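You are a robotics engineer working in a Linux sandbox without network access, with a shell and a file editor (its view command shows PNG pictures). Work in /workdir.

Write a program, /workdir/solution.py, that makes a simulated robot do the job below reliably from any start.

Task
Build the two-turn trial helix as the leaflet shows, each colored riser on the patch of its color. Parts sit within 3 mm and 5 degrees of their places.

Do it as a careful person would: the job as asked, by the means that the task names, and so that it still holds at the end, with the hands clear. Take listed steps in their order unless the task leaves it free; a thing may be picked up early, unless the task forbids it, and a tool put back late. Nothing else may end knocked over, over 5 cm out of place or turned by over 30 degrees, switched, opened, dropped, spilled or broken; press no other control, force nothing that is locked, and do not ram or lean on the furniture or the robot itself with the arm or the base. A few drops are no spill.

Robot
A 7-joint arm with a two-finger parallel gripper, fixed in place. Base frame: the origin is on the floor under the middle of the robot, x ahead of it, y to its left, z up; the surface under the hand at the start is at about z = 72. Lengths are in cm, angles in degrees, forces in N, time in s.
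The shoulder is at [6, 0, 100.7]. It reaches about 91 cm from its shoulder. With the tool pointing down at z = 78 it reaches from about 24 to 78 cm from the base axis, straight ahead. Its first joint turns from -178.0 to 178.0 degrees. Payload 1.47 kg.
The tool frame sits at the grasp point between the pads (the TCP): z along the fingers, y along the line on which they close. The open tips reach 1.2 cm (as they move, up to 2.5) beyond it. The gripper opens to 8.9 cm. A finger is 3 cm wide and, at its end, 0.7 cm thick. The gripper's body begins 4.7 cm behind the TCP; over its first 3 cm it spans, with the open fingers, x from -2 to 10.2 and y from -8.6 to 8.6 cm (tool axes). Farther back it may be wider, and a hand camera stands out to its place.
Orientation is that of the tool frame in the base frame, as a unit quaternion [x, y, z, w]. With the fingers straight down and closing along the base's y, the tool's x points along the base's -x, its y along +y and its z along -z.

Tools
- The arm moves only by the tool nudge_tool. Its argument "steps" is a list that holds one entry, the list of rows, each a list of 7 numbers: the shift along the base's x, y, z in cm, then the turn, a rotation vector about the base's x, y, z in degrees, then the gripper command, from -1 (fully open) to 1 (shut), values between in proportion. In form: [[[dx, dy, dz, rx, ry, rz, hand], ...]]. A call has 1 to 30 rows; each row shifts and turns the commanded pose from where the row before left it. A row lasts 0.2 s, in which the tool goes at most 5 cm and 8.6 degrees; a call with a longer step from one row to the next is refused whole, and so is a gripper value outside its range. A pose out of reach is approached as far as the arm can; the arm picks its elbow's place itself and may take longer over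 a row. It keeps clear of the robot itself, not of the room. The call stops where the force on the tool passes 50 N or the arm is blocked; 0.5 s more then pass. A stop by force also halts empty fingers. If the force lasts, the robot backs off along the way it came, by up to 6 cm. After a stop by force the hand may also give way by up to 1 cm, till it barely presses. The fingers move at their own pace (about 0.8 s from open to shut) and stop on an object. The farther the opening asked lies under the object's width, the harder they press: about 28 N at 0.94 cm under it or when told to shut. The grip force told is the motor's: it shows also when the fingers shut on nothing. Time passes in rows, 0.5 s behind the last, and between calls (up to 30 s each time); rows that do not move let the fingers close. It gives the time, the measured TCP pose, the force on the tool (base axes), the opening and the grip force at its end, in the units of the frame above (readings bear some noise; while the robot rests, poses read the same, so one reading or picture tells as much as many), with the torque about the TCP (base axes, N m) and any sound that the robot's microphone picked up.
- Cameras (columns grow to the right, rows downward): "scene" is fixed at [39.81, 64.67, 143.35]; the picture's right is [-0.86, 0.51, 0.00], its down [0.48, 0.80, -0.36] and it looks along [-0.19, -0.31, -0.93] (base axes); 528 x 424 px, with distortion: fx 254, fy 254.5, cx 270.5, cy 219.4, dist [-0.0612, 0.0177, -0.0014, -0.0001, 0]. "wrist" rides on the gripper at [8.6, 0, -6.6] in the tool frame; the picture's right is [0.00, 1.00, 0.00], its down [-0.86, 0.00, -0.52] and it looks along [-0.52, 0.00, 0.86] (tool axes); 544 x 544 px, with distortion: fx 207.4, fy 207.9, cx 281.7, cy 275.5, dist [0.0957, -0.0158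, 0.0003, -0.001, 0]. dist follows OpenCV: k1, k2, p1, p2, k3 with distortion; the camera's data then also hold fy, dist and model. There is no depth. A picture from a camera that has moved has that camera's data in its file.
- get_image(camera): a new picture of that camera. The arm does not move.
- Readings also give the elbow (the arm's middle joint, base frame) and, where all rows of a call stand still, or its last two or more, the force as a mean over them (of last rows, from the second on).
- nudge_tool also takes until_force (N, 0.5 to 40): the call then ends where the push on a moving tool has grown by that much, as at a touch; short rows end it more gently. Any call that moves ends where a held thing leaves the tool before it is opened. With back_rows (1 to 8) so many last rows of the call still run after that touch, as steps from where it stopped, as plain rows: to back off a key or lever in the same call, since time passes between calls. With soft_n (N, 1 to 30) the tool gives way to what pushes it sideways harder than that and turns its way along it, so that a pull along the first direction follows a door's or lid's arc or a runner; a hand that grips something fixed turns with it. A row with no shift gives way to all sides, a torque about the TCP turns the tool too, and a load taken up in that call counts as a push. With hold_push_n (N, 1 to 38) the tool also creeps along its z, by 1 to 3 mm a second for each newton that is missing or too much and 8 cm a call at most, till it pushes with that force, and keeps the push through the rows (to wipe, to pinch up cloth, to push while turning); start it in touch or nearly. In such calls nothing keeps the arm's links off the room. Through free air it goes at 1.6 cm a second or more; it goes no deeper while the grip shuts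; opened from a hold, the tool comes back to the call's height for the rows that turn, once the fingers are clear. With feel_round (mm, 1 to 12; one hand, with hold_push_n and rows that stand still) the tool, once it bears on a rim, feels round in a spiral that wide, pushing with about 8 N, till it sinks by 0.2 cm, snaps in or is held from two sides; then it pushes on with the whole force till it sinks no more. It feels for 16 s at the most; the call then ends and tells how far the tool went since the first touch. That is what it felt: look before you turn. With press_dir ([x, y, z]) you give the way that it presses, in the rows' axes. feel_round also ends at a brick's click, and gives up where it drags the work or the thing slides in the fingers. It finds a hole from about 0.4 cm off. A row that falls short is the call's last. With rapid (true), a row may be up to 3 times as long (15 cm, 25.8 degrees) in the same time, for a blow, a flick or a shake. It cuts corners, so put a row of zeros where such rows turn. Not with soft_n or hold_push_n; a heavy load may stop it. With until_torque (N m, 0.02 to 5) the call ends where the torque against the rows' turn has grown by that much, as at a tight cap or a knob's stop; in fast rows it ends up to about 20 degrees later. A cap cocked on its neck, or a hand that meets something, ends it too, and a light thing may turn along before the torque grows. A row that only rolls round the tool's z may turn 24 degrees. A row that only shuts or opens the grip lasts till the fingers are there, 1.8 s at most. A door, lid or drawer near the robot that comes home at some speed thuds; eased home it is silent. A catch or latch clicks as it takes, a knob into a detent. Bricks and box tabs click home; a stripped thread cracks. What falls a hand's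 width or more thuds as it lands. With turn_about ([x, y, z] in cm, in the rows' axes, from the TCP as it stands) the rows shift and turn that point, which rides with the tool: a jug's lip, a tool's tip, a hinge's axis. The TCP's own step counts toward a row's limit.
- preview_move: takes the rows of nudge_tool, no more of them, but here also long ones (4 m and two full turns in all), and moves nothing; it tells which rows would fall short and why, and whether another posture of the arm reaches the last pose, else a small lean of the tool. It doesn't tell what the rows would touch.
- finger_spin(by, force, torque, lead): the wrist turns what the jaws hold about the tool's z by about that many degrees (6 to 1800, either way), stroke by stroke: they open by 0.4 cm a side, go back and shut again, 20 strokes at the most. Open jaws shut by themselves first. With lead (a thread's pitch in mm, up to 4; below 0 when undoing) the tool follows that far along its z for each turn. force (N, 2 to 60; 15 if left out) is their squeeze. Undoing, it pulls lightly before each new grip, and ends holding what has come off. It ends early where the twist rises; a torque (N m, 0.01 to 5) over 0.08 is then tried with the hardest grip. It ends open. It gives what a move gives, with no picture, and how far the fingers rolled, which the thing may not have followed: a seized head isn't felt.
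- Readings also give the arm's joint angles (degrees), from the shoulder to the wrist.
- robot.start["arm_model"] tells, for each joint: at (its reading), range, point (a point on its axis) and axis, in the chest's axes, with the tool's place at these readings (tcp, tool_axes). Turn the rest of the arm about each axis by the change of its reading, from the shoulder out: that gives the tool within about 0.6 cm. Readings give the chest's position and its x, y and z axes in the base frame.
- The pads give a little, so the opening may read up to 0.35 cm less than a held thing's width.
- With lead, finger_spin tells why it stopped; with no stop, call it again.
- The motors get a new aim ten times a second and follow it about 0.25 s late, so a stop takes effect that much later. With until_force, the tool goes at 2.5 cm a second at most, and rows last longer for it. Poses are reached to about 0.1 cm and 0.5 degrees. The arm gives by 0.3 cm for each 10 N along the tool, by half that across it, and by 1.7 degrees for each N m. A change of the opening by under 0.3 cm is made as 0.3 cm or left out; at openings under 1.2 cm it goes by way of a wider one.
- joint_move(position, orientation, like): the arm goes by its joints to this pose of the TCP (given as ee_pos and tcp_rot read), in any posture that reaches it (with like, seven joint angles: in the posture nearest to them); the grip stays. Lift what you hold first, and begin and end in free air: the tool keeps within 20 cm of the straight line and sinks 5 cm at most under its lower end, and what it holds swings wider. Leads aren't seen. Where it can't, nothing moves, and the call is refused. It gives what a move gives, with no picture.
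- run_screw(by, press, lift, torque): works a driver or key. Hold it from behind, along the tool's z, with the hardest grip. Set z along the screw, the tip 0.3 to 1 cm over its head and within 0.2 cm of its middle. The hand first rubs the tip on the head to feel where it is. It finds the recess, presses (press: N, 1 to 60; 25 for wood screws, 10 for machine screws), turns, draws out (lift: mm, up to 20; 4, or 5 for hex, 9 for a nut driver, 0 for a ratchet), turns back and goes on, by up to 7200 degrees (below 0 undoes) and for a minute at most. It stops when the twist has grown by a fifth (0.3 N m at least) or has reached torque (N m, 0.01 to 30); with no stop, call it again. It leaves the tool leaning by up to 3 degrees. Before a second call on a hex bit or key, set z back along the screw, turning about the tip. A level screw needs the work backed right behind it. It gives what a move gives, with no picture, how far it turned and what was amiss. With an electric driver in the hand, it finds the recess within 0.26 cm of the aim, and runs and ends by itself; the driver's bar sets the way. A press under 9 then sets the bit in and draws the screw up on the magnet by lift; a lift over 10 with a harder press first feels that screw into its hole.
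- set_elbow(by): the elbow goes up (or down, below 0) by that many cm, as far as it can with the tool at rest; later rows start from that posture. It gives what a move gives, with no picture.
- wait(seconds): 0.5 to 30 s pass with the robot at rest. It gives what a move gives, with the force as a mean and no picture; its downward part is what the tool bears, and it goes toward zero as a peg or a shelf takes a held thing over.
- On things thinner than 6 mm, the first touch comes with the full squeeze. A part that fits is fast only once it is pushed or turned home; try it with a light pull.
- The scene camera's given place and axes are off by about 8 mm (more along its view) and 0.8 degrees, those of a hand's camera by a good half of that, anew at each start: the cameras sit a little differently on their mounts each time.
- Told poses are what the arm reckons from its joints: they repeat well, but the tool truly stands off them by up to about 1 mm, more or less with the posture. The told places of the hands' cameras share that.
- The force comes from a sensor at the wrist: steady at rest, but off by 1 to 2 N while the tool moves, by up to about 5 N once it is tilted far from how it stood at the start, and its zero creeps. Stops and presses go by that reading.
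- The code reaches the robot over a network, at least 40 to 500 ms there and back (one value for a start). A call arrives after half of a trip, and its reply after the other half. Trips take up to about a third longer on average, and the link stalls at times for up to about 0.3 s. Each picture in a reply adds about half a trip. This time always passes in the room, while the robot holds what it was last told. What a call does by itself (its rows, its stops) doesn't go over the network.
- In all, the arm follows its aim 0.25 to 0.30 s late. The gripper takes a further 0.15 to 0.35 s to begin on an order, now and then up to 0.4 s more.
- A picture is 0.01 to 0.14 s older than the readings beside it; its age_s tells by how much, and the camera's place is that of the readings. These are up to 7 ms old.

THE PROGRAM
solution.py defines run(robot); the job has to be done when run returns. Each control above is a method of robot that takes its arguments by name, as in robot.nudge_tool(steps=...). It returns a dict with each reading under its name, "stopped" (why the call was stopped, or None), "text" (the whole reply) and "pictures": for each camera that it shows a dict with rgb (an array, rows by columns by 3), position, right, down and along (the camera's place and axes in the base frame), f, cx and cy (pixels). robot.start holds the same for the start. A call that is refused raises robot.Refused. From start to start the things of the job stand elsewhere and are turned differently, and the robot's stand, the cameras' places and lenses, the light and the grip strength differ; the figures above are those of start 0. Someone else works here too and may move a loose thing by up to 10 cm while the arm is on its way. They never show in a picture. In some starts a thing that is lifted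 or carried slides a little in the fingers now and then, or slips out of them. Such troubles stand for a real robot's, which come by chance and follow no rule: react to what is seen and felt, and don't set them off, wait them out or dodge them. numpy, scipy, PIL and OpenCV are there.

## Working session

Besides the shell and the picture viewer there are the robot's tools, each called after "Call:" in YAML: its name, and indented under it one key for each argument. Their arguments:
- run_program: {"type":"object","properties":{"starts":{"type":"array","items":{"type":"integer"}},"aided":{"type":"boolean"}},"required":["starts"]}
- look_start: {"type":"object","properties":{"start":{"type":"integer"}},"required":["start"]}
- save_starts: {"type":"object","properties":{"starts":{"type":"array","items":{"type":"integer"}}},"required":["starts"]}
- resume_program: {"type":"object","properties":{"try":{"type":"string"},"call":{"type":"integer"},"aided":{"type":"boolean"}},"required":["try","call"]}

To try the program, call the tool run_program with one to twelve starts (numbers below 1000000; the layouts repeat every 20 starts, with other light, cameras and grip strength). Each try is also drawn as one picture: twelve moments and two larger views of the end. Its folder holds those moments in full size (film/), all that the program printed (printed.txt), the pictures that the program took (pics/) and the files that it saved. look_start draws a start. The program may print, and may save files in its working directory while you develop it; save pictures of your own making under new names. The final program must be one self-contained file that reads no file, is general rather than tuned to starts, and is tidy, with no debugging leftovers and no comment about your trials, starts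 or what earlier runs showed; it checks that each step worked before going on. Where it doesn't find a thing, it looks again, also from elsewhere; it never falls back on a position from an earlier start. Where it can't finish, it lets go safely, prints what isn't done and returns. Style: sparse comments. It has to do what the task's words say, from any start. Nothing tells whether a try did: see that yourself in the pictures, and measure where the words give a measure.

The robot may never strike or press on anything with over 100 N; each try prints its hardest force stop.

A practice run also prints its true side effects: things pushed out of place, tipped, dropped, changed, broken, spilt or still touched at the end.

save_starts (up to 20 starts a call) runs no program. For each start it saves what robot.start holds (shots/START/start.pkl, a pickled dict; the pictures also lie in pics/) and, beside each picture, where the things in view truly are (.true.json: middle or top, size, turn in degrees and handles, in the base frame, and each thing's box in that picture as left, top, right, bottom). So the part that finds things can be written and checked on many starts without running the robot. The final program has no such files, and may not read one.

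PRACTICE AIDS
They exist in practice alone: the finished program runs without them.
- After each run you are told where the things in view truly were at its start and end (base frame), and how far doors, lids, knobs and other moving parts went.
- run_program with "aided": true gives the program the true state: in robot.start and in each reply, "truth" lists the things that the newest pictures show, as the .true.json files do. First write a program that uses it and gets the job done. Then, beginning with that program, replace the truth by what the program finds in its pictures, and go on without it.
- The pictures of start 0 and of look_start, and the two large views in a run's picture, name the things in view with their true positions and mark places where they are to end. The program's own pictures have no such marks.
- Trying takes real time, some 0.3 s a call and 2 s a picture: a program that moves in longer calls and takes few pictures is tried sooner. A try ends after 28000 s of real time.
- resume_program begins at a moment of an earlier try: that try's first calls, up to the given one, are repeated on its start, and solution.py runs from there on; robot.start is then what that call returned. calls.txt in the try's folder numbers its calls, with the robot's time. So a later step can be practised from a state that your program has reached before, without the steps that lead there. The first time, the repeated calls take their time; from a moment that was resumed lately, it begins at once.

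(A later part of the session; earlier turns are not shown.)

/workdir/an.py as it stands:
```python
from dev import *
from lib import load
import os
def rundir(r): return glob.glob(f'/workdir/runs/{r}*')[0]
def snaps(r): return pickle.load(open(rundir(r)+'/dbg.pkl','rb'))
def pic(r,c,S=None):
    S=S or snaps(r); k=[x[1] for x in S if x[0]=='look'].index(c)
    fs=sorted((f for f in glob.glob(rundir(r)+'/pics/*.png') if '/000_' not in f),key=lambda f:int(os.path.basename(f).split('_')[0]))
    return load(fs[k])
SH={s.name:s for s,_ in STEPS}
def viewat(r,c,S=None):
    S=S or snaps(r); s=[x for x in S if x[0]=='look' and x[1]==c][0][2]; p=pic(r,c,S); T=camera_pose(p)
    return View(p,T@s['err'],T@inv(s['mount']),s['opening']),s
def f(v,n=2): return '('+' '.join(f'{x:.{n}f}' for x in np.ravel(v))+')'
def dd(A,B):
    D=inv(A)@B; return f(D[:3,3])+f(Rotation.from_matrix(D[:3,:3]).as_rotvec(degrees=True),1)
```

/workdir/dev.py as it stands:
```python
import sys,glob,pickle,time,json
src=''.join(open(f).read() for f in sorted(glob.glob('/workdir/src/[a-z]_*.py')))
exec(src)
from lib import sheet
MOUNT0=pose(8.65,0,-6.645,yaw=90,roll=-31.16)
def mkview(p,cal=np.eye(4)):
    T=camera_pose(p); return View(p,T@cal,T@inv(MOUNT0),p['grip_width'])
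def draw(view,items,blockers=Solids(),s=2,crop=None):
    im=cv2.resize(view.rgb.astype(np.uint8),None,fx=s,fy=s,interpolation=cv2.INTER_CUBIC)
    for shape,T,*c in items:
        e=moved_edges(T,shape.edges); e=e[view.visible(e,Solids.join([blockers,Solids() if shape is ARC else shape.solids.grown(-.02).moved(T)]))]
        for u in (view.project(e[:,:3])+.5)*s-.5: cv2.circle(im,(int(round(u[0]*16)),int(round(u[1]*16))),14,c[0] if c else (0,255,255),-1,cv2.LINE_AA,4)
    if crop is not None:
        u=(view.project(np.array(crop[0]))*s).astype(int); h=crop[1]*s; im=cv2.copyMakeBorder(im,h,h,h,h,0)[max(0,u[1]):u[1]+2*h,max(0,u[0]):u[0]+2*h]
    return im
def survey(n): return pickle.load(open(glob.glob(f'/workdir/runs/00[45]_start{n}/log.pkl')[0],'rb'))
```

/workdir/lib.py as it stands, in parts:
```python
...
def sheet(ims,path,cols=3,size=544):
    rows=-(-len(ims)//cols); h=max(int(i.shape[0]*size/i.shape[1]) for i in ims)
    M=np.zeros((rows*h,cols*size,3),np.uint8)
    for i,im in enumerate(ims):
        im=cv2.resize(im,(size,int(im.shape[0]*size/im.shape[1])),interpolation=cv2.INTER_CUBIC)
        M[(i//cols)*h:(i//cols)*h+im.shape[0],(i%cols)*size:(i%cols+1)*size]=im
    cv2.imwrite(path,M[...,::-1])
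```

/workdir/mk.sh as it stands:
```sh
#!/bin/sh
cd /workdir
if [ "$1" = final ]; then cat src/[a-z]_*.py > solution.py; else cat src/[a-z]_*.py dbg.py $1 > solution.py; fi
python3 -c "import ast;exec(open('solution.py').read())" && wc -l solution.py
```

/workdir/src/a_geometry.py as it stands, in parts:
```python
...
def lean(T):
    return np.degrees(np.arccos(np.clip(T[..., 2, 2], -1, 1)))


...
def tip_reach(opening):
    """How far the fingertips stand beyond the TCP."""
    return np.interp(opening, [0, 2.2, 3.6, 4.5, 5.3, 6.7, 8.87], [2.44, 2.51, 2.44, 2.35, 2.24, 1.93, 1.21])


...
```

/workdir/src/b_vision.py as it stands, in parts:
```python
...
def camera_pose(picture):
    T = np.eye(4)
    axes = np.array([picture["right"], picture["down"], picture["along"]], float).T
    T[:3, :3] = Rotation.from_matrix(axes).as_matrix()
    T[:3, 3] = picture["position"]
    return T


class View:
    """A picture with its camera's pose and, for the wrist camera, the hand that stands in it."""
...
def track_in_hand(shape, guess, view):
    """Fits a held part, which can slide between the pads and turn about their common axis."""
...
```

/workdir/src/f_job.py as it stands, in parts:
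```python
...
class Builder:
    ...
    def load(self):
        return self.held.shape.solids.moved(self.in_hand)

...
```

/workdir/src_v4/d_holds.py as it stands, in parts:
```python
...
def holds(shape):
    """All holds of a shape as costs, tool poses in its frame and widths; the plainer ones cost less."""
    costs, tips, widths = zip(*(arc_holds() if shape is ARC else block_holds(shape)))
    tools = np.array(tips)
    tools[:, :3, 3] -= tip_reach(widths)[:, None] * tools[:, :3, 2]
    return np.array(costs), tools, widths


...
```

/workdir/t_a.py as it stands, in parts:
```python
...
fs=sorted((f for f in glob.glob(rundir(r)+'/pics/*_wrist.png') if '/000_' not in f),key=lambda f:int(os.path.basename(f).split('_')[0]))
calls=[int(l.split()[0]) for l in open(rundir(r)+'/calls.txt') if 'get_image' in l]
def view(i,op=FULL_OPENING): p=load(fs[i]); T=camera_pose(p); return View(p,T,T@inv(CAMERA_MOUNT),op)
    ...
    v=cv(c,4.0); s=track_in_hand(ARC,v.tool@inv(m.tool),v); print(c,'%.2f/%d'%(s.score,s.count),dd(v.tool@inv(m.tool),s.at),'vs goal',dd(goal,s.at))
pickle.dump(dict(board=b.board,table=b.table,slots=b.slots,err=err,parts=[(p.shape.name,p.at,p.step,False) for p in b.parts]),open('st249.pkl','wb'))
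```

View /workdir/v/b.png

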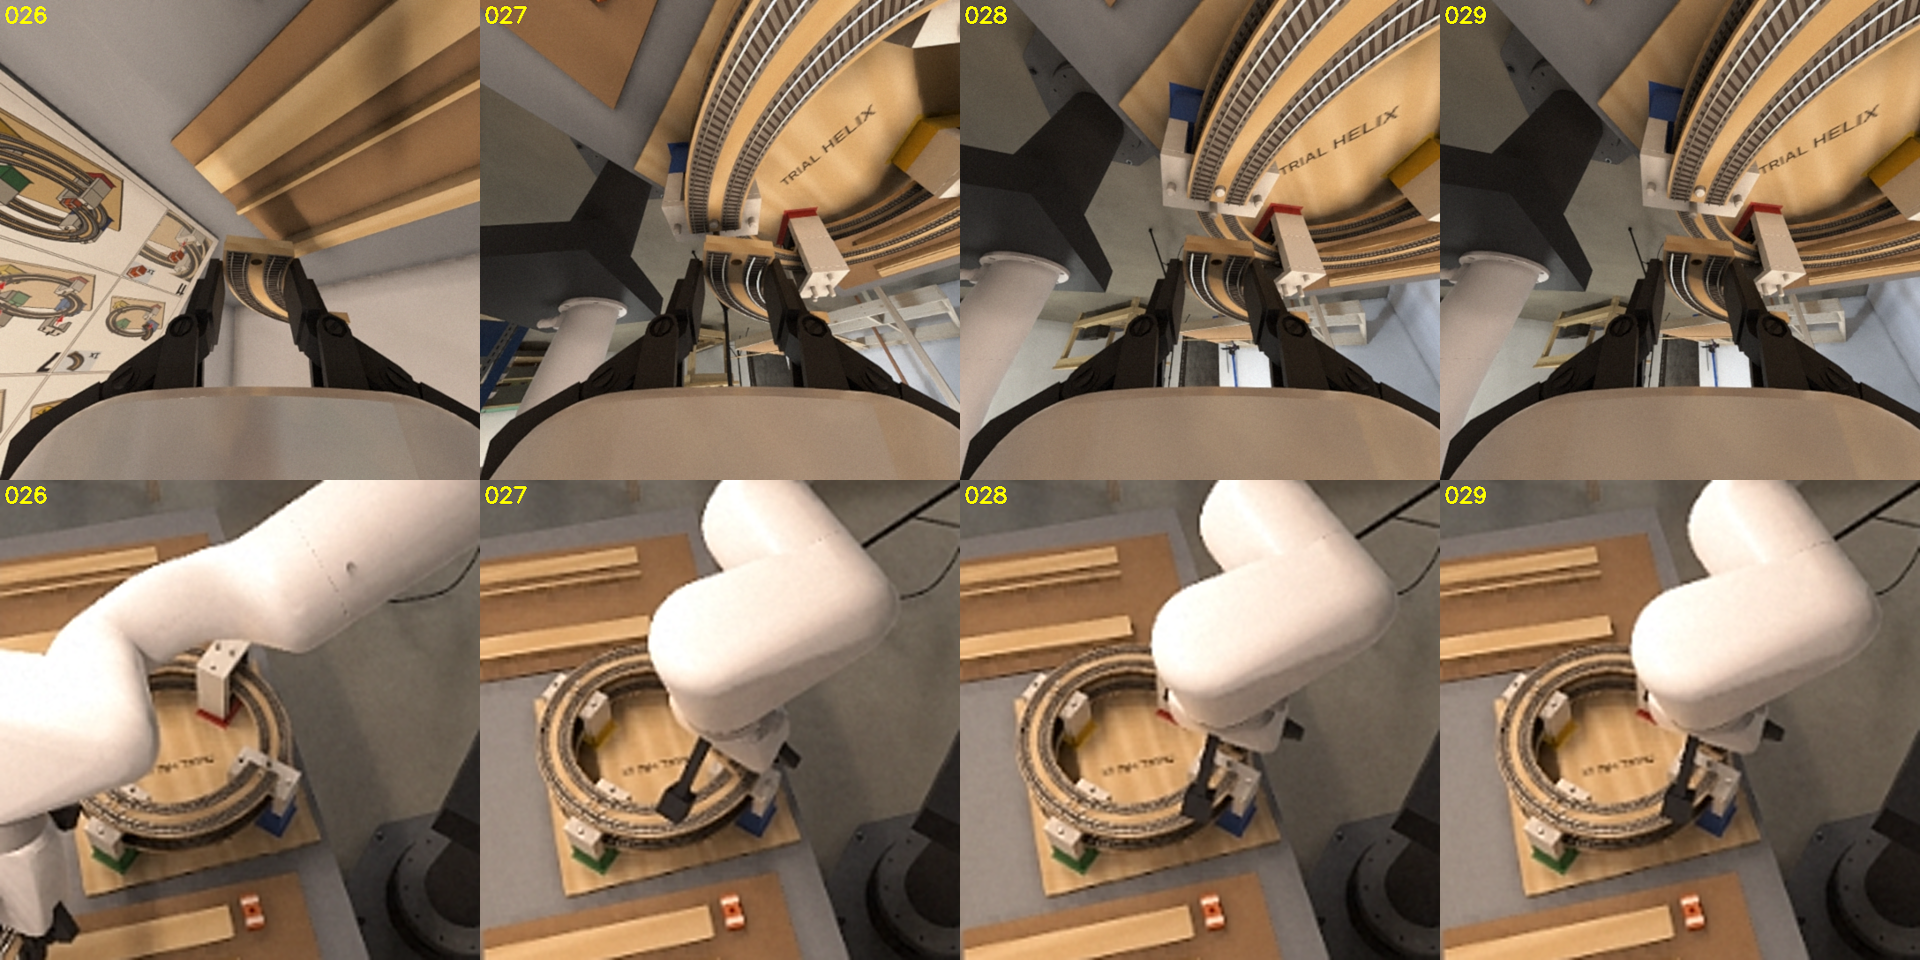

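Call:
resume_program:
  try: "025_start249"
  call: 567

```text
start 249: the program ran to its end; ended at 886 s after 2 calls; force stops 0; side effects: helix arc6 is still touched; picture: runs/030_start249/film.png
truly, at the start (base frame, cm): helix baseboard middle [48.0, 33.5, 72.8], turned 47.0 degrees; red riser middle [40.1, 25.1, 74.3], turned 137.0 degrees; yellow riser middle [56.3, 25.6, 74.8], turned 47.0 degrees; green riser middle [39.3, 41.7, 75.4], turned 47.0 degrees; blue riser middle [55.9, 41.8, 75.9], turned 137.0 degrees; arch riser middle [10.7, 56.7, 75.2], turned -13.0 degrees; arch riser middle [19.9, 46.4, 75.2], turned -117.0 degrees; arch riser middle [58.1, 12.3, 75.5], turned 42.0 degrees; arch riser middle [62.4, 6.9, 75.5], turned -120.0 degrees; arch riser middle [69.6, -0.2, 75.5], turned 42.0 degrees; roadbed arc middle [28.6, 55.9, 74.2], turned -46.0 degrees; roadbed arc middle [70.0, 11.6, 74.2], turned -48.0 degrees; roadbed arc middle [33.0, 60.1, 74.2], turned -46.0 degrees; roadbed arc middle [74.5, 15.8, 74.2], turned -48.0 degrees; roadbed arc middle [37.4, 64.3, 74.2], turned -46.0 degrees; roadbed arc middle [79.0, 19.9, 74.2], turned -48.0 degrees
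truly, at the end (base frame, cm): helix baseboard middle [48.0, 33.5, 72.8], turned 47.0 degrees; red riser middle [48.4, 21.5, 74.3], turned -88.0 degrees; yellow riser middle [60.0, 33.8, 74.8], turned 2.0 degrees; green riser middle [47.7, 45.5, 75.4], turned 91.0 degrees; blue riser middle [36.1, 33.2, 75.9], turned -179.0 degrees; arch riser middle [48.4, 21.6, 81.6], turned -88.0 degrees; arch riser middle [36.1, 33.2, 80.5], turned -178.0 degrees; arch riser middle [47.6, 45.6, 79.4], turned 91.0 degrees; arch riser middle [60.0, 33.8, 78.3], turned -178.0 degrees; arch riser middle [48.4, 21.6, 77.2], turned 92.0 degrees; roadbed arc middle [55.7, 26.3, 75.3], turned -134.0 degrees; roadbed arc middle [40.8, 25.9, 78.6], turned 137.0 degrees; roadbed arc middle [55.2, 41.1, 76.4], turned -44.0 degrees; roadbed arc middle [40.4, 40.8, 77.5], turned 47.0 degrees; roadbed arc middle [55.7, 26.3, 79.7], turned -134.0 degrees; roadbed arc middle [55.2, 41.1, 80.8], turned -43.0 degrees
{'time': 885.0, 'ee_pos': [36.35, 31.31, 89.1], 'tcp_rot': [0.619, 0.758, -0.131, 0.159], 'ft_force': [0.2, 0.3, -1.0], 'wrist_torque': [-0.07, 0.07, 0.02], 'grip_width': 4.16, 'finger_force': 27.9, 'joint angles': [60.7, 11.0, -6.6, 116.1, -17.1, 70.4, -39.3], 'stopped': None}
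taken
```

```bash
cd /workdir && export OMP_NUM_THREADS=1 && python3 - <<'E'
from an import *
s=pickle.load(open('st249.pkl','rb')); err=s['err']
cs,tools,ws=holds(ARC); tips=tools[:,:3,3]+tools[:,:3,2]*tip_reach(4.1)
k=[i for i in np.flatnonzero(np.linalg.norm(tips-(-1.73,-6.17,0.88),axis=1)<0.02)]; print(k,[round(float(lean(tools[i]@DOWN))) for i in k])
fs=[sorted(glob.glob(f'runs/{r}_start249/pics/*_wrist.png'))[-1] for r in ('026','027','028','029','030')]
F=sorted((f for f in glob.glob('runs/025_start249/pics/*_wrist.png') if '/000_' not in f),key=lambda f:int(os.path.basename(f).split('_')[0]))
calls=[int(l.split()[0]) for l in open('runs/025_start249/calls.txt') if 'get_image' in l]
fs.append(F[calls.index(567)]); ims=[]
for f_ in fs:
    p=load(f_); T=camera_pose(p); v=View(p,T@err,T@inv(CAMERA_MOUNT),4.16)
    r=max(((track_in_hand(ARC,v.tool@inv(tools[i]),v),i) for i in k),key=lambda x:x[0].score)
    print(f_,r[1],'%.2f/%d'%(r[0].score,r[0].count),dd(v.tool@inv(tools[r[1]]),r[0].at),f(v.tool[:3,3]))
    ims.append(np.ascontiguousarray(draw(v,[(ARC,r[0].at)],s=3)[400:1300,400:1300]))
sheet(ims,'v/b.png',3,600)
E
```

```text
[np.int64(1276), np.int64(7226)] [24, 24]
runs/026_start249/pics/616_wrist.png 1276 0.83/95 (0.09 0.14 -0.07)(0.0 0.5 -1.0) (46.09 62.91 86.32)
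runs/027_start249/pics/618_wrist.png 1276 0.74/95 (0.17 0.11 -0.17)(-0.4 1.3 -1.7) (37.11 33.71 88.98)
runs/028_start249/pics/619_wrist.png 1276 0.75/96 (0.09 0.15 -0.13)(-0.1 1.1 -1.0) (36.41 31.33 89.09)
runs/029_start249/pics/620_wrist.png 1276 0.78/97 (0.11 0.17 -0.15)(-0.2 1.1 -1.1) (36.39 31.36 89.07)
runs/030_start249/pics/623_wrist.png 1276 0.75/95 (0.10 0.14 -0.15)(-0.3 1.2 -1.2) (36.41 31.31 89.06)
runs/025_start249/pics/619_wrist.png 1276 0.68/85 (-0.37 0.02 -1.20)(-6.5 4.1 1.4) (36.40 31.31 89.04)
```

View /workdir/v/b.png

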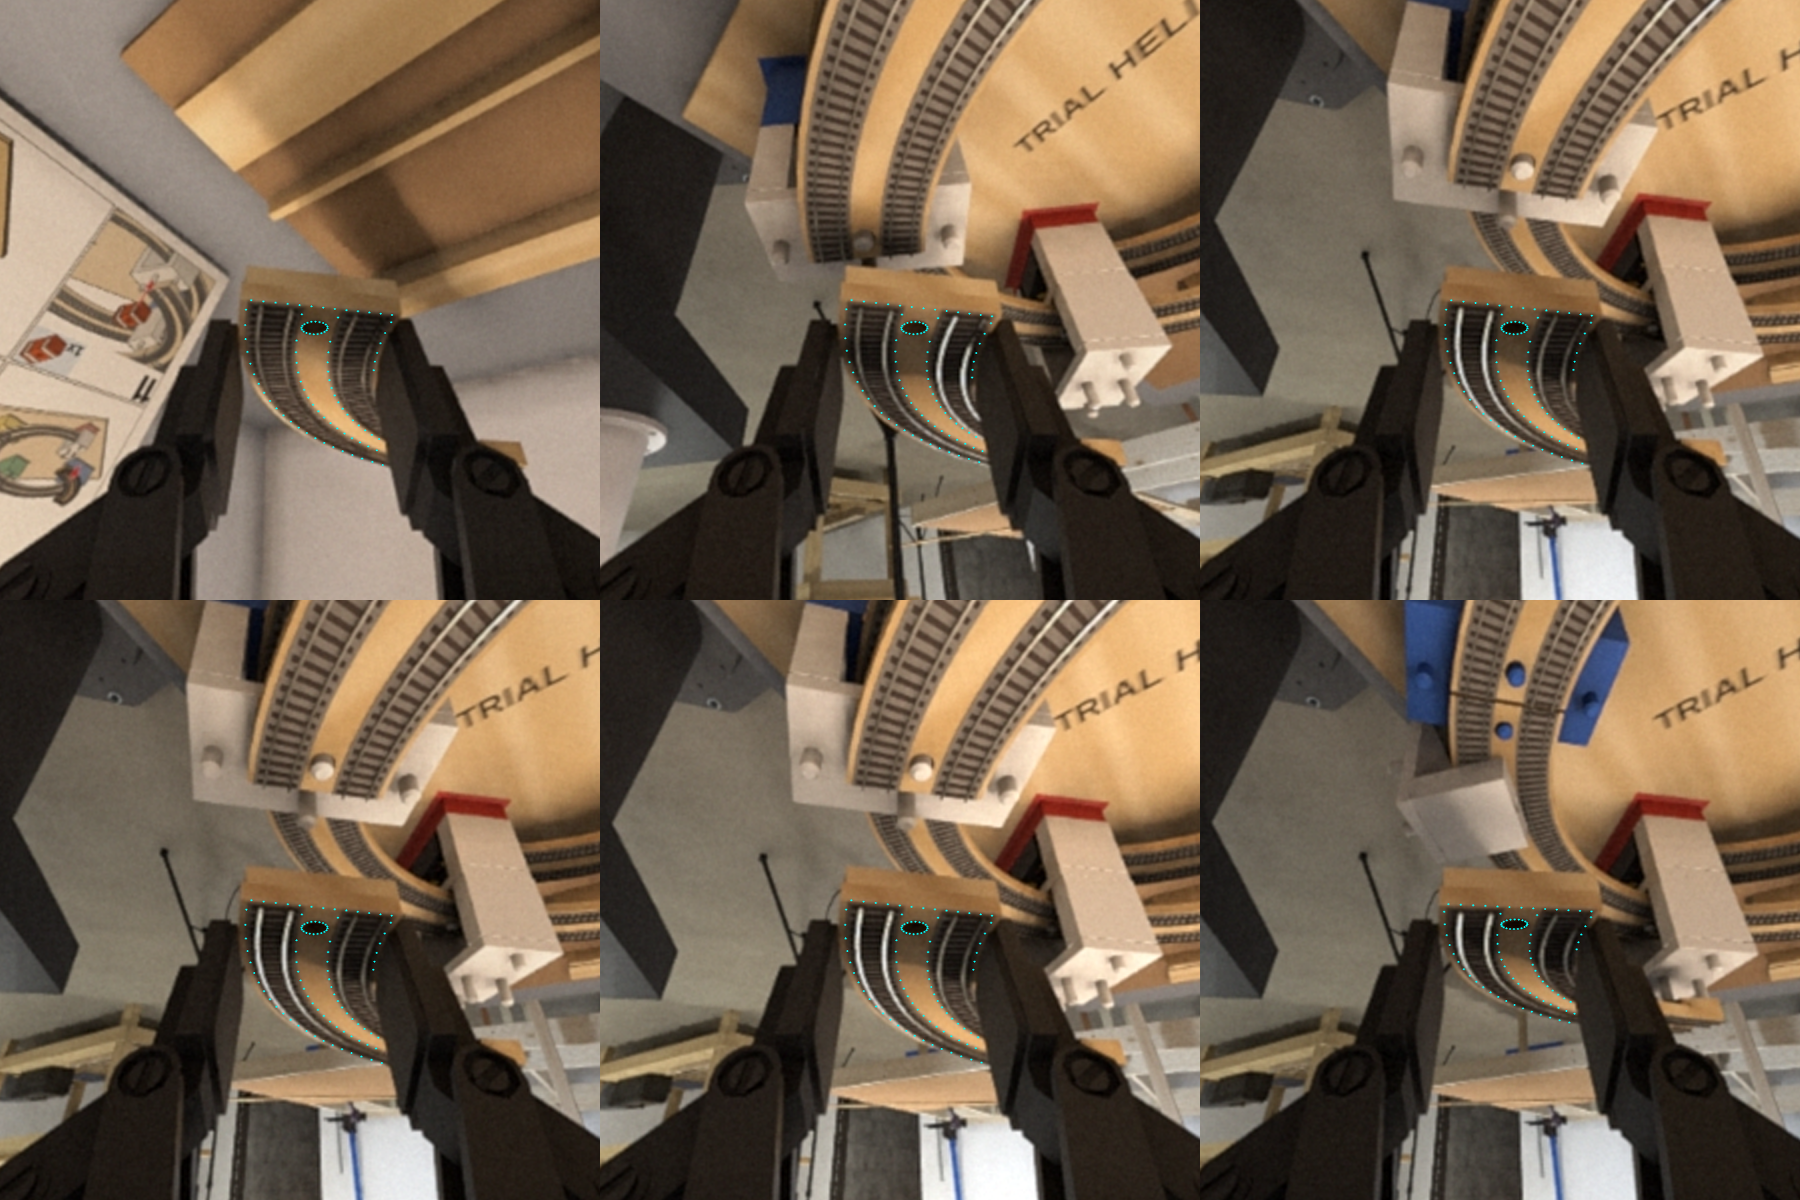

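```bash
cd /workdir && ./mk.sh final && cmp solution.py sol_024.py && wc -l src/*.py solution.py && cat src/c_arm.py
```

```text
1863 solution.py
   445 src/a_geometry.py
   421 src/b_vision.py
   223 src/c_arm.py
   183 src/d_holds.py
   280 src/e_bench.py
   311 src/f_job.py
  1863 solution.py
  3726 total


# ---------------------------------------------------------------- the arm

SHOULDER = np.array([6.0, 0.0, 100.7])
LONGEST_STRETCH, LEAST_DISTANCE = 63.6, 21.0
CAMERA_MOUNT = pose(8.65, 0, -6.645, yaw=90, roll=-31.15)
SPIRAL = np.array([(0.06 + 0.007 * n) * (n > 0) * pose(yaw=30 * n)[:2, 0] for n in range(55)])


class Setback(Exception):
    """A step didn't go as meant and has to be tried again."""


class Impasse(Exception):
    """The job can't be finished."""


def to_wrist(tool):
    return tool[..., :3, 3] - 24.7 * tool[..., :3, 2] - SHOULDER


def stretch(tool):
    """The distance from the shoulder to the wrist joint that a tool pose needs."""
    line, axis = to_wrist(tool), tool[..., :3, 2]
    return np.hypot(np.linalg.norm(np.cross(line, axis), axis=-1) - 7.6, (line * axis).sum(-1))


def azimuth(tool):
    line = to_wrist(tool)
    return np.degrees(np.arctan2(line[..., 1], line[..., 0]))


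def wrist_roll(tool):
    return wrap(azimuth(tool) - heading(tool @ DOWN) - 180)


def distance_out(tool):
    return np.linalg.norm(to_wrist(tool)[..., :2], axis=-1)


def within_reach(tool, least=LEAST_DISTANCE):
    outward = unit(to_wrist(tool) * (1, 1, 0))
    tool = pose(*outward * max(0.0, least - distance_out(tool))) @ tool
    while stretch(tool) > LONGEST_STRETCH + 0.3 and distance_out(tool) > least:
        tool = pose(*-0.2 * outward) @ tool
    return tool


def above(tool, body, obstacles, margin):
    """The tool pose, raised until the points that ride on it are over the obstacles."""
    points = carry(tool, body)
    return raised(tool, max(0.0, (obstacles.near(tool[:3, 3], 22).tops(points) - points[:, 2]).max() + margin))


def backed(tool, distance):
    """The tool drawn back along the steepest line that keeps the pads in their planes."""
    return pose(*distance * unit(UP - tool[2, 1] * tool[:3, 1])) @ tool


def blend(A, B, share):
    T = twist([0, 0, 0, *turn_between(A, B) * share]) @ A
    T[:3, 3] = A[:3, 3] + share * (B[:3, 3] - A[:3, 3])
    return T


def eased(distance, angle):
    """The shares of a move that its rows reach, with a soft start and end."""
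    shares = np.linspace(0, 1, int(max(distance / 3.0, angle / 5.5)) + 3)[1:]
    return shares * shares * (3 - 2 * shares)


def straight(A, B):
    return [blend(A, B, s) for s in eased(gap(A, B), np.linalg.norm(turn_between(A, B)))]


class Arm:
    """Moves the tool. `at` is its pose as the last picture told it, with the moves since then added."""

    def __init__(self, robot):
        self.robot, self.asked, self.gripped, self.room = robot, FULL_OPENING, None, None
        self.bias, self.mount_error = np.eye(4), np.eye(4)
        self.note(robot.start)
        mount = inv(self.at) @ camera_pose(robot.start["pictures"]["wrist"])
        self.mount = CAMERA_MOUNT if close(mount, CAMERA_MOUNT, 0.25, 0.6) else mount

    def note(self, reply):
        self.reading = pose(*reply["ee_pos"])
        self.reading[:3, :3] = Rotation.from_quat(reply["tcp_rot"]).as_matrix()
        self.at = self.bias @ self.reading
        self.opening, self.joints = reply["grip_width"], reply["joint angles"]
        if self.gripped and self.opening < self.gripped - 0.6:
            self.gripped = None
            raise Setback("the part has slipped out of the fingers")

    def view_of(self, picture):
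        told = camera_pose(picture)
        self.at = told @ inv(self.mount)
        self.bias = pose(*(self.at - self.reading)[:3, 3])
        return View(picture, told @ self.mount_error, self.at, self.opening)

    def look(self):
        return self.view_of(self.robot.get_image(camera="wrist")["pictures"]["wrist"])

    def follow(self, poses, **options):
        """Runs through the poses with the present grip; False if the robot stopped or fell short."""
        hand, rows = float(np.clip(1 - 2 * self.asked / FULL_OPENING, -1, 1)), []
        for A, B in itertools.pairwise([self.at, *poses]):
            turn = turn_between(A, B)
            pieces = int(max(gap(A, B) / 4.9, np.linalg.norm(turn) / 8.5)) + 1
            rows += [[*map(float, np.r_[B[:3, 3] - A[:3, 3], turn] / pieces), hand]] * pieces
        for first in range(0, len(rows), 30):
            reply = self.robot.nudge_tool(steps=[rows[first:first + 30]], **options)
            self.note(reply)
            if reply["stopped"] or "out of reach" in reply["text"]:
                return False
        if close(self.at, poses[-1], 0.4, 1.5) and "hold_push_n" not in options:
            self.at = poses[-1]
        return True

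    def glide(self, poses):
        if not self.follow(poses) and not close(self.at, poses[-1], 0.4, 1.5):
            raise Setback("the arm did not get to its aim")

    def move(self, target):
        if not close(self.at, target, 0.01, 0.05):
            self.glide(straight(self.at, target))

    def back_off(self):
        self.follow(straight(self.at, within_reach(backed(self.at, 4))))

    def straighten(self):
        """Brings the elbow back over the arm's line; it drifts sideways as the tool travels."""
        if abs(self.joints[2]) > 15:
            bend = self.joints[3]
            stoop = 86 - np.degrees(np.arctan2(to_wrist(self.at)[2], distance_out(self.at))) - bend / 2
            like = np.array([azimuth(self.at), stoop, 0, bend, 0, 180 - stoop - bend, self.roll()])
            sag = (np.abs(like - self.joints).max() / 24) ** 2
            if sag > 1.2:
                self.follow(straight(self.at, within_reach(raised(self.at, min(sag, 8)))))
            position, orientation = self.reading[:3, 3], Rotation.from_matrix(self.reading[:3, :3]).as_quat()
            for stage in np.linspace(self.joints, like, int(np.abs(like - self.joints).max() / 40) + 2)[1:]:
                with contextlib.suppress(self.robot.Refused):
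                    self.note(self.robot.joint_move(position=position.tolist(), orientation=orientation.tolist(),
                                                    like=stage.tolist()))

    def unwind(self):
        """Gets out of a twisted posture by way of a plain pose high over the table."""
        if abs(self.joints[2]) > 45:
            plain = pose(*SHOULDER, azimuth(self.at)) @ pose(45, yaw=180 - np.clip(self.roll(), -90, 90)) @ DOWN
            self.follow(straight(self.at, within_reach(raised(self.at, max(0.0, plain[2, 3] - self.at[2, 3])))))
            self.follow(list(itertools.chain(*self.swing(plain))))
            self.straighten()

    def roll(self):
        return self.joints[6] + wrap(wrist_roll(self.at) - self.joints[6])

    def feel(self, target, step, force):
        """Goes toward the target in short rows; False if it met something first."""
        count = int(gap(self.at, target) / step) + 1
        return self.follow([blend(self.at, target, (i + 1) / count) for i in range(count)], until_force=force)

    def feel_round(self, level):
        """Presses lightly and slides round in a small spiral until the tool has sunk to the level."""
        def press(shifts):
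            self.follow([pose(*shift) @ self.at for shift in shifts], hold_push_n=5, press_dir=[0, 0, -1])

        for first in range(0, len(SPIRAL) - 1, 3):
            before = self.at[2, 3]
            if before < level:
                return
            press(SPIRAL[first + 1:first + 4] - SPIRAL[first])
            if level < self.at[2, 3] < before - 0.15:
                press(np.zeros((5, 2)))

    def grip(self, opening):
        self.asked, self.gripped = opening, None
        self.follow([self.at] * 2)

    def swing(self, target):
        """Legs of poses from here to the target that turn the wrist the way its range allows."""
        rolls = [r for r in wrist_roll(target) + np.array([-360, 0, 360]) if abs(r) < 184]
        slew = wrap(azimuth(target) - azimuth(self.at))
        turn = slew + self.roll() - min(rolls, key=lambda r: abs(r - self.roll()))
        rest = inv(self.at) @ target
        spin = np.degrees(np.arctan2(rest[1, 0] - rest[0, 1], rest[0, 0] + rest[1, 1]))
        spin = wrap(spin + turn) - turn
        unspun, count = target @ pose(yaw=-spin), int(abs(slew) / 40) + 1
        shares = eased(gap(self.at, target) / count, np.hypot(spin, lean(rest)) / count)
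        legs = [(leg + shares) / count for leg in range(count)]
        return [[blend(self.at, unspun, s) @ pose(yaw=spin * s) for s in leg] for leg in legs]

    def off_walls(self, tool, body):
        """The tool pose, shifted until the wrist and the points that ride on it are within the bench's ends."""
        if self.room is None:
            return tool
        ys = carry(inv(self.room) @ tool, np.vstack([body, WRIST_POINTS]))[:, 1]
        shift = max(0.0, -WALL_DISTANCE - ys.min()) - max(0.0, ys.max() - WALL_DISTANCE)
        return pose(*shift * self.room[:3, 1]) @ tool

    def travel(self, target, obstacles, load=Solids(), descend=True):
        """Goes to the target over everything on the way. A load, given in the tool's frame, is kept low."""
        body = Solids.join([hand_solids(self.opening), CAMERA_SOLIDS, load]).skin(2.0)
        least = min(30.0, distance_out(self.at), distance_out(target))
        legs = [[within_reach(self.off_walls(T, body), least) for T in leg] for leg in self.swing(target)]
        path = [self.at, *itertools.chain(*legs)]
        steps = [np.linalg.norm(carry(A, body) - carry(B, body), axis=1).max() for A, B in itertools.pairwise(path)]
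        slope, margins = 0.0, np.full(len(path), 3.5)
        if len(load.frames):
            slope, margins = 0.6, np.minimum(margins, 0.6 + np.maximum([0, *steps], [*steps, 0]))
        clear = np.array([above(T, body, obstacles.widened(m), 2)[:3, 3] for T, m in zip(path, margins)])

        def lifted(T):
            height = (clear[:, 2] - slope * np.maximum(0, np.linalg.norm(clear[:, :2] - T[:2, 3], axis=1) - 1)).max()
            return within_reach(raised(T, height - T[2, 3]), least)

        self.move(lifted(self.at))
        for leg in legs:
            self.straighten()
            self.glide([lifted(T) for T in leg])
        if descend:
            self.straighten()
            self.move(target)
```

```bash
cd /workdir && cat src/f_job.py
```

```text
# ---------------------------------------------------------------- building

MOST_TRIES = 14


class Builder:
    def __init__(self, robot):
        self.robot, self.arm = robot, Arm(robot)
        self.bench = Bench(self.arm)
        self.held = self.width = self.in_hand = self.origin = self.lost_at = None
        self.board_lost = False

    def prepare(self):
        bench, scene, wrist = self.bench, *(self.robot.start["pictures"][name] for name in ("scene", "wrist"))
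        near = bench.find_board([View(scene, camera_pose(scene)), self.arm.view_of(wrist)])
        views = bench.look_over()
        bench.calibrate(bench.board, near + views)
        bench.survey(views)
        if bench.missing():
            bench.survey(bench.look_over(-5, 16))
        if bench.missing():
            bench.hunt(bench.board[:3, 3], bench.missing)
        bench.find_slots()

    def ranked(self, number):
        """The loose parts that suit a step, best first; arcs are shared out so that far ones stay reachable."""
        bench = self.bench
        shape, home = STEPS[number]
        parts = bench.loose(shape)
        moves = [direct_move(p, bench.board @ home, bench.surroundings(p)) for p in parts]
        costs = np.array([move.cost if move else 40.0 for move in moves])
        later = [bench.board @ place for s, place in STEPS[number + 1:] if s is ARC]
        if shape is ARC and parts:
            table = [costs] + [[min(moving_costs(p, goal).min(), 30) for p in parts] for goal in later]
            costs[linear_sum_assignment(np.array(table[:len(parts)]))[1][0]] -= 50
        costs += [200 * (p.under(bench.solids(p)) > 0.03) - 100 * p.strayed for p in parts]
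        return [parts[i] for i in np.argsort(costs)]

    def plan(self, part, goal):
        """The next move of a part on its way to a goal, or out of the way if it has none."""
        bench = self.bench
        around = bench.surroundings(part)
        direct = None if goal is None else direct_move(part, goal, around)
        if direct and (lean(part.at) < 40 or direct.cost < 8):
            return direct
        return stopover(part, bench.rests(part), around) or direct

    def choices(self, number):
        """What might be moved next for a step, as parts with their goals, best first."""
        bench = self.bench
        shape, home = STEPS[number]
        goal, suited = bench.board @ home, self.ranked(number)

        def nearest(place):
            skin = carry(place.at, shape.skin)
            distances = {p: p.solids.clearance(skin) - 5 * place.under(p.solids) for p in bench.loose()}
            return sorted((p for p in distances if p is not place and distances[p] < 7), key=distances.get)

        def with_goals(parts):
            return [(p, goal if p.shape is shape else None) for p in parts]

        seat = Part(shape, goal)
        intruders = [p for p in nearest(seat) if seat.under(p.solids.widened(0.3)) > 0]
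        if not direct_move(seat, goal, bench.surroundings(*[p for p in suited if p in intruders])):
            intruders = nearest(seat)
        covers = [p for p in nearest(suited[0]) if suited[0].under(p.solids) > 0.03]
        return with_goals([*intruders, *covers, *suited, *[q for p in suited for q in nearest(p)]])

    def inspect(self, part, tool):
        """Measures a part from two places over a pose of the tool, and checks what lies around it."""
        bench = self.bench
        views = [bench.look_from(raised(tool @ pose(x=-5), 7)), bench.look_from(raised(tool, 6))]
        found = settle(part.shape, part.at, views, bench.solids(part))
        if found.score < FOUND or taken(part.shape, found.at, bench.obstacles(part)):
            bench.parts.remove(part)
            gone = [part]
        else:
            part.at = found.at
            gone = bench.review(views, [p for p in bench.loose() if p is not part and gap(p.at, part.at) < 24])
        if gone:
            self.lost_at = gone[0].middle
            raise Setback(f"the {gone[0].shape.name} is no longer in its place")

    def pick(self, part, move):
        arm, tool = self.arm, part.at @ move.tool
        arm.asked = opening = crowding(tool, move.width, self.bench.surroundings())[1]
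        if not close(arm.at, raised(tool, 6), 2.5, 10):
            arm.travel(within_reach(backed(tool, 5)), self.bench.obstacles())
        arm.move(within_reach(backed(tool, 5)))
        arm.move(backed(tool, 3))
        if not arm.feel(tool, 0.3, 4):
            if gap(arm.at, tool) > 0.55:
                raise Setback(f"the fingers met something at the {part.shape.name}")
            arm.move(backed(arm.at, 0.15))
        arm.grip(max(0.0, move.width - 1.3))
        if abs(arm.opening + 0.1 - move.width) > 0.45:
            arm.grip(opening)
            raise Setback(f"the fingers missed the {part.shape.name}")
        self.held, self.width, self.in_hand = part, move.width, inv(arm.at) @ part.at
        self.origin, arm.gripped = (arm.at, part.at), arm.opening
        arm.move(raised(arm.at, 2.5) if lean(part.at) < 5 else backed(arm.at, 2.5))

    @property
    def load(self):
        return self.held.shape.solids.moved(self.in_hand)

    def bring(self, tool):
        """Carries the held part to a pose of the tool, first away from the table's edge."""
        arm, centre, obstacles = self.arm, self.bench.centre, self.bench.obstacles(self.held)
        inward = -10 - (inv(centre) @ arm.at)[0, 3]
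        if inward > 3 and gap(arm.at, tool) > 20:
            arm.travel(within_reach(pose(*inward * centre[:3, 0]) @ arm.at), obstacles, self.load, descend=False)
        arm.travel(tool, obstacles, self.load)

    def see_held(self):
        """A picture in which the held part is measured anew."""
        part, view = self.held, self.arm.look()
        found = track_in_hand(part.shape, view.tool @ self.in_hand, view)
        if found.score < GONE:
            raise Setback(f"the {part.shape.name} is not in the fingers as it should be")
        part.at, self.in_hand = found.at, inv(view.tool) @ found.at
        return view

    def seat_of(self, shape, home, views):
        """Where a part's holes meet the pins that are to take them, as these truly stand."""
        bench = self.bench
        holes = carry(home, shape.holes)
        pins = carry(bench.board, holes)
        stands = [p for p in bench.built() if p.shape is ARCH or p.shape in RISERS]
        for hole, pin in zip(holes, pins):
            if hole[2] > 0.1:
                stand = min(stands, key=lambda p: np.linalg.norm(carry(p.home, (0, 0, p.shape.top)) - hole))
                found = track(stand.shape, stand.at, views, bench.solids(stand), (0.04, 0.04, 0.01, 0.1, 0.1, 0.5))
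                at = found.at if found.score > FOUND else stand.at
                pin[:2] = carry(at @ inv(stand.home), hole)[:2]
        seat = bench.board @ home
        if len(pins) == 2:
            (ax, ay), (bx, by) = np.diff(carry(seat, shape.holes), axis=0)[0, :2], np.diff(pins, axis=0)[0, :2]
            seat = seat @ pose(yaw=np.degrees(np.arctan2(ax * by - ay * bx, ax * bx + ay * by)))
        return pose(*(pins - carry(seat, shape.holes)).mean(0)) @ seat

    def hover(self, home, height, planned):
        """Brings the held part to a height over its pins and looks until it is in line; gives its seat."""
        arm, bench, part = self.arm, self.bench, self.held
        for _ in range(5):
            view = self.see_held()
            if not bench.align([view], (bench.board @ home)[:3, 3]):
                self.board_lost = True
                raise Setback("the baseboard is not where it was")
            seat = self.seat_of(part.shape, home, [view])
            tool = seat @ inv(self.in_hand)
            if not close(inv(self.in_hand), planned, 0.4, 6):
                if crowding(tool, self.width, bench.surroundings(part))[0] + strain(tool) == np.inf:
                    raise Setback(f"the {part.shape.name} has slid too far in the fingers")
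            off = carry(raised(seat, height), part.shape.holes) - carry(part.at, part.shape.holes)
            if np.abs(off[:, :2]).max() < 0.25 and np.abs(off[:, 2]).max() < 0.3 and lean(part.at) < 3:
                return seat
            level = raised(tool, height + max(0.0, -off[:, 2].max()))
            arm.glide(straight(arm.at, level) + straight(level, raised(tool, height)))
        raise Setback(f"the {part.shape.name} could not be brought in line")

    def insert(self, home, planned):
        arm, bench, part = self.arm, self.bench, self.held
        pin = part.shape.pin
        self.bring(raised(bench.board @ home, pin + 2.5) @ inv(self.in_hand))
        for _ in range(3):
            seat = self.hover(home, pin + 0.45, planned)
            tool = seat @ inv(self.in_hand)
            arm.move(raised(tool, pin + 0.3))
            for force in (5, 6):
                if arm.at[2, 3] - tool[2, 3] > 0.25:
                    arm.feel(raised(tool, -0.2), 0.1, force)
            arm.feel_round(tool[2, 3] + 0.25)
            self.see_held()
            if carry(inv(seat) @ part.at, part.shape.holes)[:, 2].sum() - part.shape.holes[:, 2].sum() < 0.45:
                return seat
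            arm.move(raised(arm.at, tool[2, 3] + pin + 0.7 - arm.at[2, 3]))
        self.lost_at = seat[:3, 3]
        raise Setback(f"the {part.shape.name} does not go onto its pins")

    def release(self):
        arm = self.arm
        arm.grip(crowding(arm.at, self.width, self.bench.surroundings(self.held))[1])
        self.held.at = arm.at @ self.in_hand
        self.held = None
        arm.move(within_reach(backed(arm.at, 6)))

    def set_down(self, tool, rest):
        arm, part = self.arm, self.held
        self.bring(within_reach(raised(tool, 3)))
        arm.feel(raised(tool, -0.5), 0.2, 4)
        self.release()
        part.at = rest

    def confirm(self, part, number, seat):
        """Checks in a picture that the part sits in its place, and counts it as built."""
        bench = self.bench
        self.arm.grip(FULL_OPENING)
        view = self.arm.look()
        part.at, before = seat, bench.board
        bench.align([view], seat[:3, 3])
        part.at = bench.board @ inv(before) @ seat
        found = track(part.shape, part.at, [view], bench.solids(part), (0.05, 0.05, 0.05, 0.5, 0.5, 1))
        if found.score < 0.75:
            found = best(found, track(part.shape, part.at, [view], bench.solids(part), (0.2, 0.2, 0.2, 1, 1, 2), 12))
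        part.at, part.strayed = found.at, True
        if found.score < FOUND or not bench.adopt(part, number):
            raise Setback(f"the {part.shape.name} does not sit in its place")

    def advance(self, number):
        """Makes one move for a step: the part onto its pins, or a part to a place where it is of more use."""
        bench, shape = self.bench, STEPS[number][0]
        if not bench.loose(shape):
            bench.hunt(bench.board[:3, 3], lambda: bench.missing(shape) and not bench.loose(shape), (-12, 10), 15)
            if number not in bench.open_steps():
                return
            if not bench.loose(shape):
                raise Impasse(f"no loose {shape.name} was found")
        for part, goal in self.choices(number):
            move = self.plan(part, goal)
            if move:
                break
        else:
            self.lost_at = part.middle
            bench.parts.remove(part)
            raise Setback(f"there is no way to hold the {part.shape.name}")
        try:
            for _ in range(2):
                seen_from = part.at @ move.tool
                self.inspect(part, seen_from)
                if bench.adopt(part, number):
                    return
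                again = self.plan(part, goal)
                if again is None:
                    raise Setback(f"there is no way to hold the {part.shape.name}")
                move = again
                if close(part.at @ move.tool, seen_from, 3.5, 25):
                    break
            self.pick(part, move)
            if move.rest is None:
                seat = self.insert(inv(bench.board) @ move.target, move.tool)
                self.release()
                self.confirm(part, number, seat)
            else:
                self.set_down(move.target @ inv(self.in_hand), move.rest)
                part.strayed, part.doubts = goal is not None, 0.0
        except Setback:
            doubt(part, move)
            raise

    def recover(self):
        """After a setback: frees the hand, and looks for what is no longer where it was."""
        arm, bench = self.arm, self.bench
        if self.held and not arm.gripped:
            self.lost_at = carry(arm.at, self.in_hand[:3, 3])
            bench.parts.remove(self.held)
            self.held = None
        arm.back_off()
        arm.unwind()
        if self.held:
            self.set_down(*self.origin)
        if self.board_lost:
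            bench.relocate()
            self.board_lost = False
        if self.lost_at is not None:
            bench.hunt(self.lost_at, lambda: bench.missing() > bench.not_found)
            self.lost_at = None

    def work(self):
        """Works through the leaflet, then looks the helix over; gives up where a step fails too often."""
        bench, tries, upset = self.bench, collections.Counter(), False
        while True:
            number = min(bench.open_steps(), default=None)
            tries[number] += 1
            if tries[number] > MOST_TRIES:
                raise Impasse("one step has failed too often")
            try:
                if upset:
                    self.recover()
                    upset, number = False, min(bench.open_steps(), default=None)
                if number is not None:
                    self.advance(number)
                elif not bench.search(bench.board[:3, 3]) or not bench.open_steps():
                    return
            except (Setback, self.robot.Refused) as setback:
                print(f"Trying again: {setback}.")
                upset = True

    def finish(self):
        """Sets down what the hand still holds and lifts the hand clear."""
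        arm = self.arm
        with contextlib.suppress(Setback, self.robot.Refused):
            if arm.gripped:
                arm.feel(raised(arm.at, self.bench.table[2, 3] + 2 - arm.at[2, 3]), 0.4, 4)
                self.release()
        with contextlib.suppress(Setback, self.robot.Refused):
            arm.move(within_reach(raised(arm.at, max(0.0, TABLE_Z + 25 - arm.at[2, 3]))))


def run(robot):
    builder = Builder(robot)
    try:
        builder.prepare()
        builder.work()
    except (Impasse, Setback, robot.Refused) as reason:
        print(f"Stopped: {reason}.")
    builder.finish()
    undone = [f"{STEPS[n][0].name} (part {n + 1})" for n in builder.bench.open_steps()]
    print(f"Not built in: {', '.join(undone)}." if undone else "The helix is built.")
```

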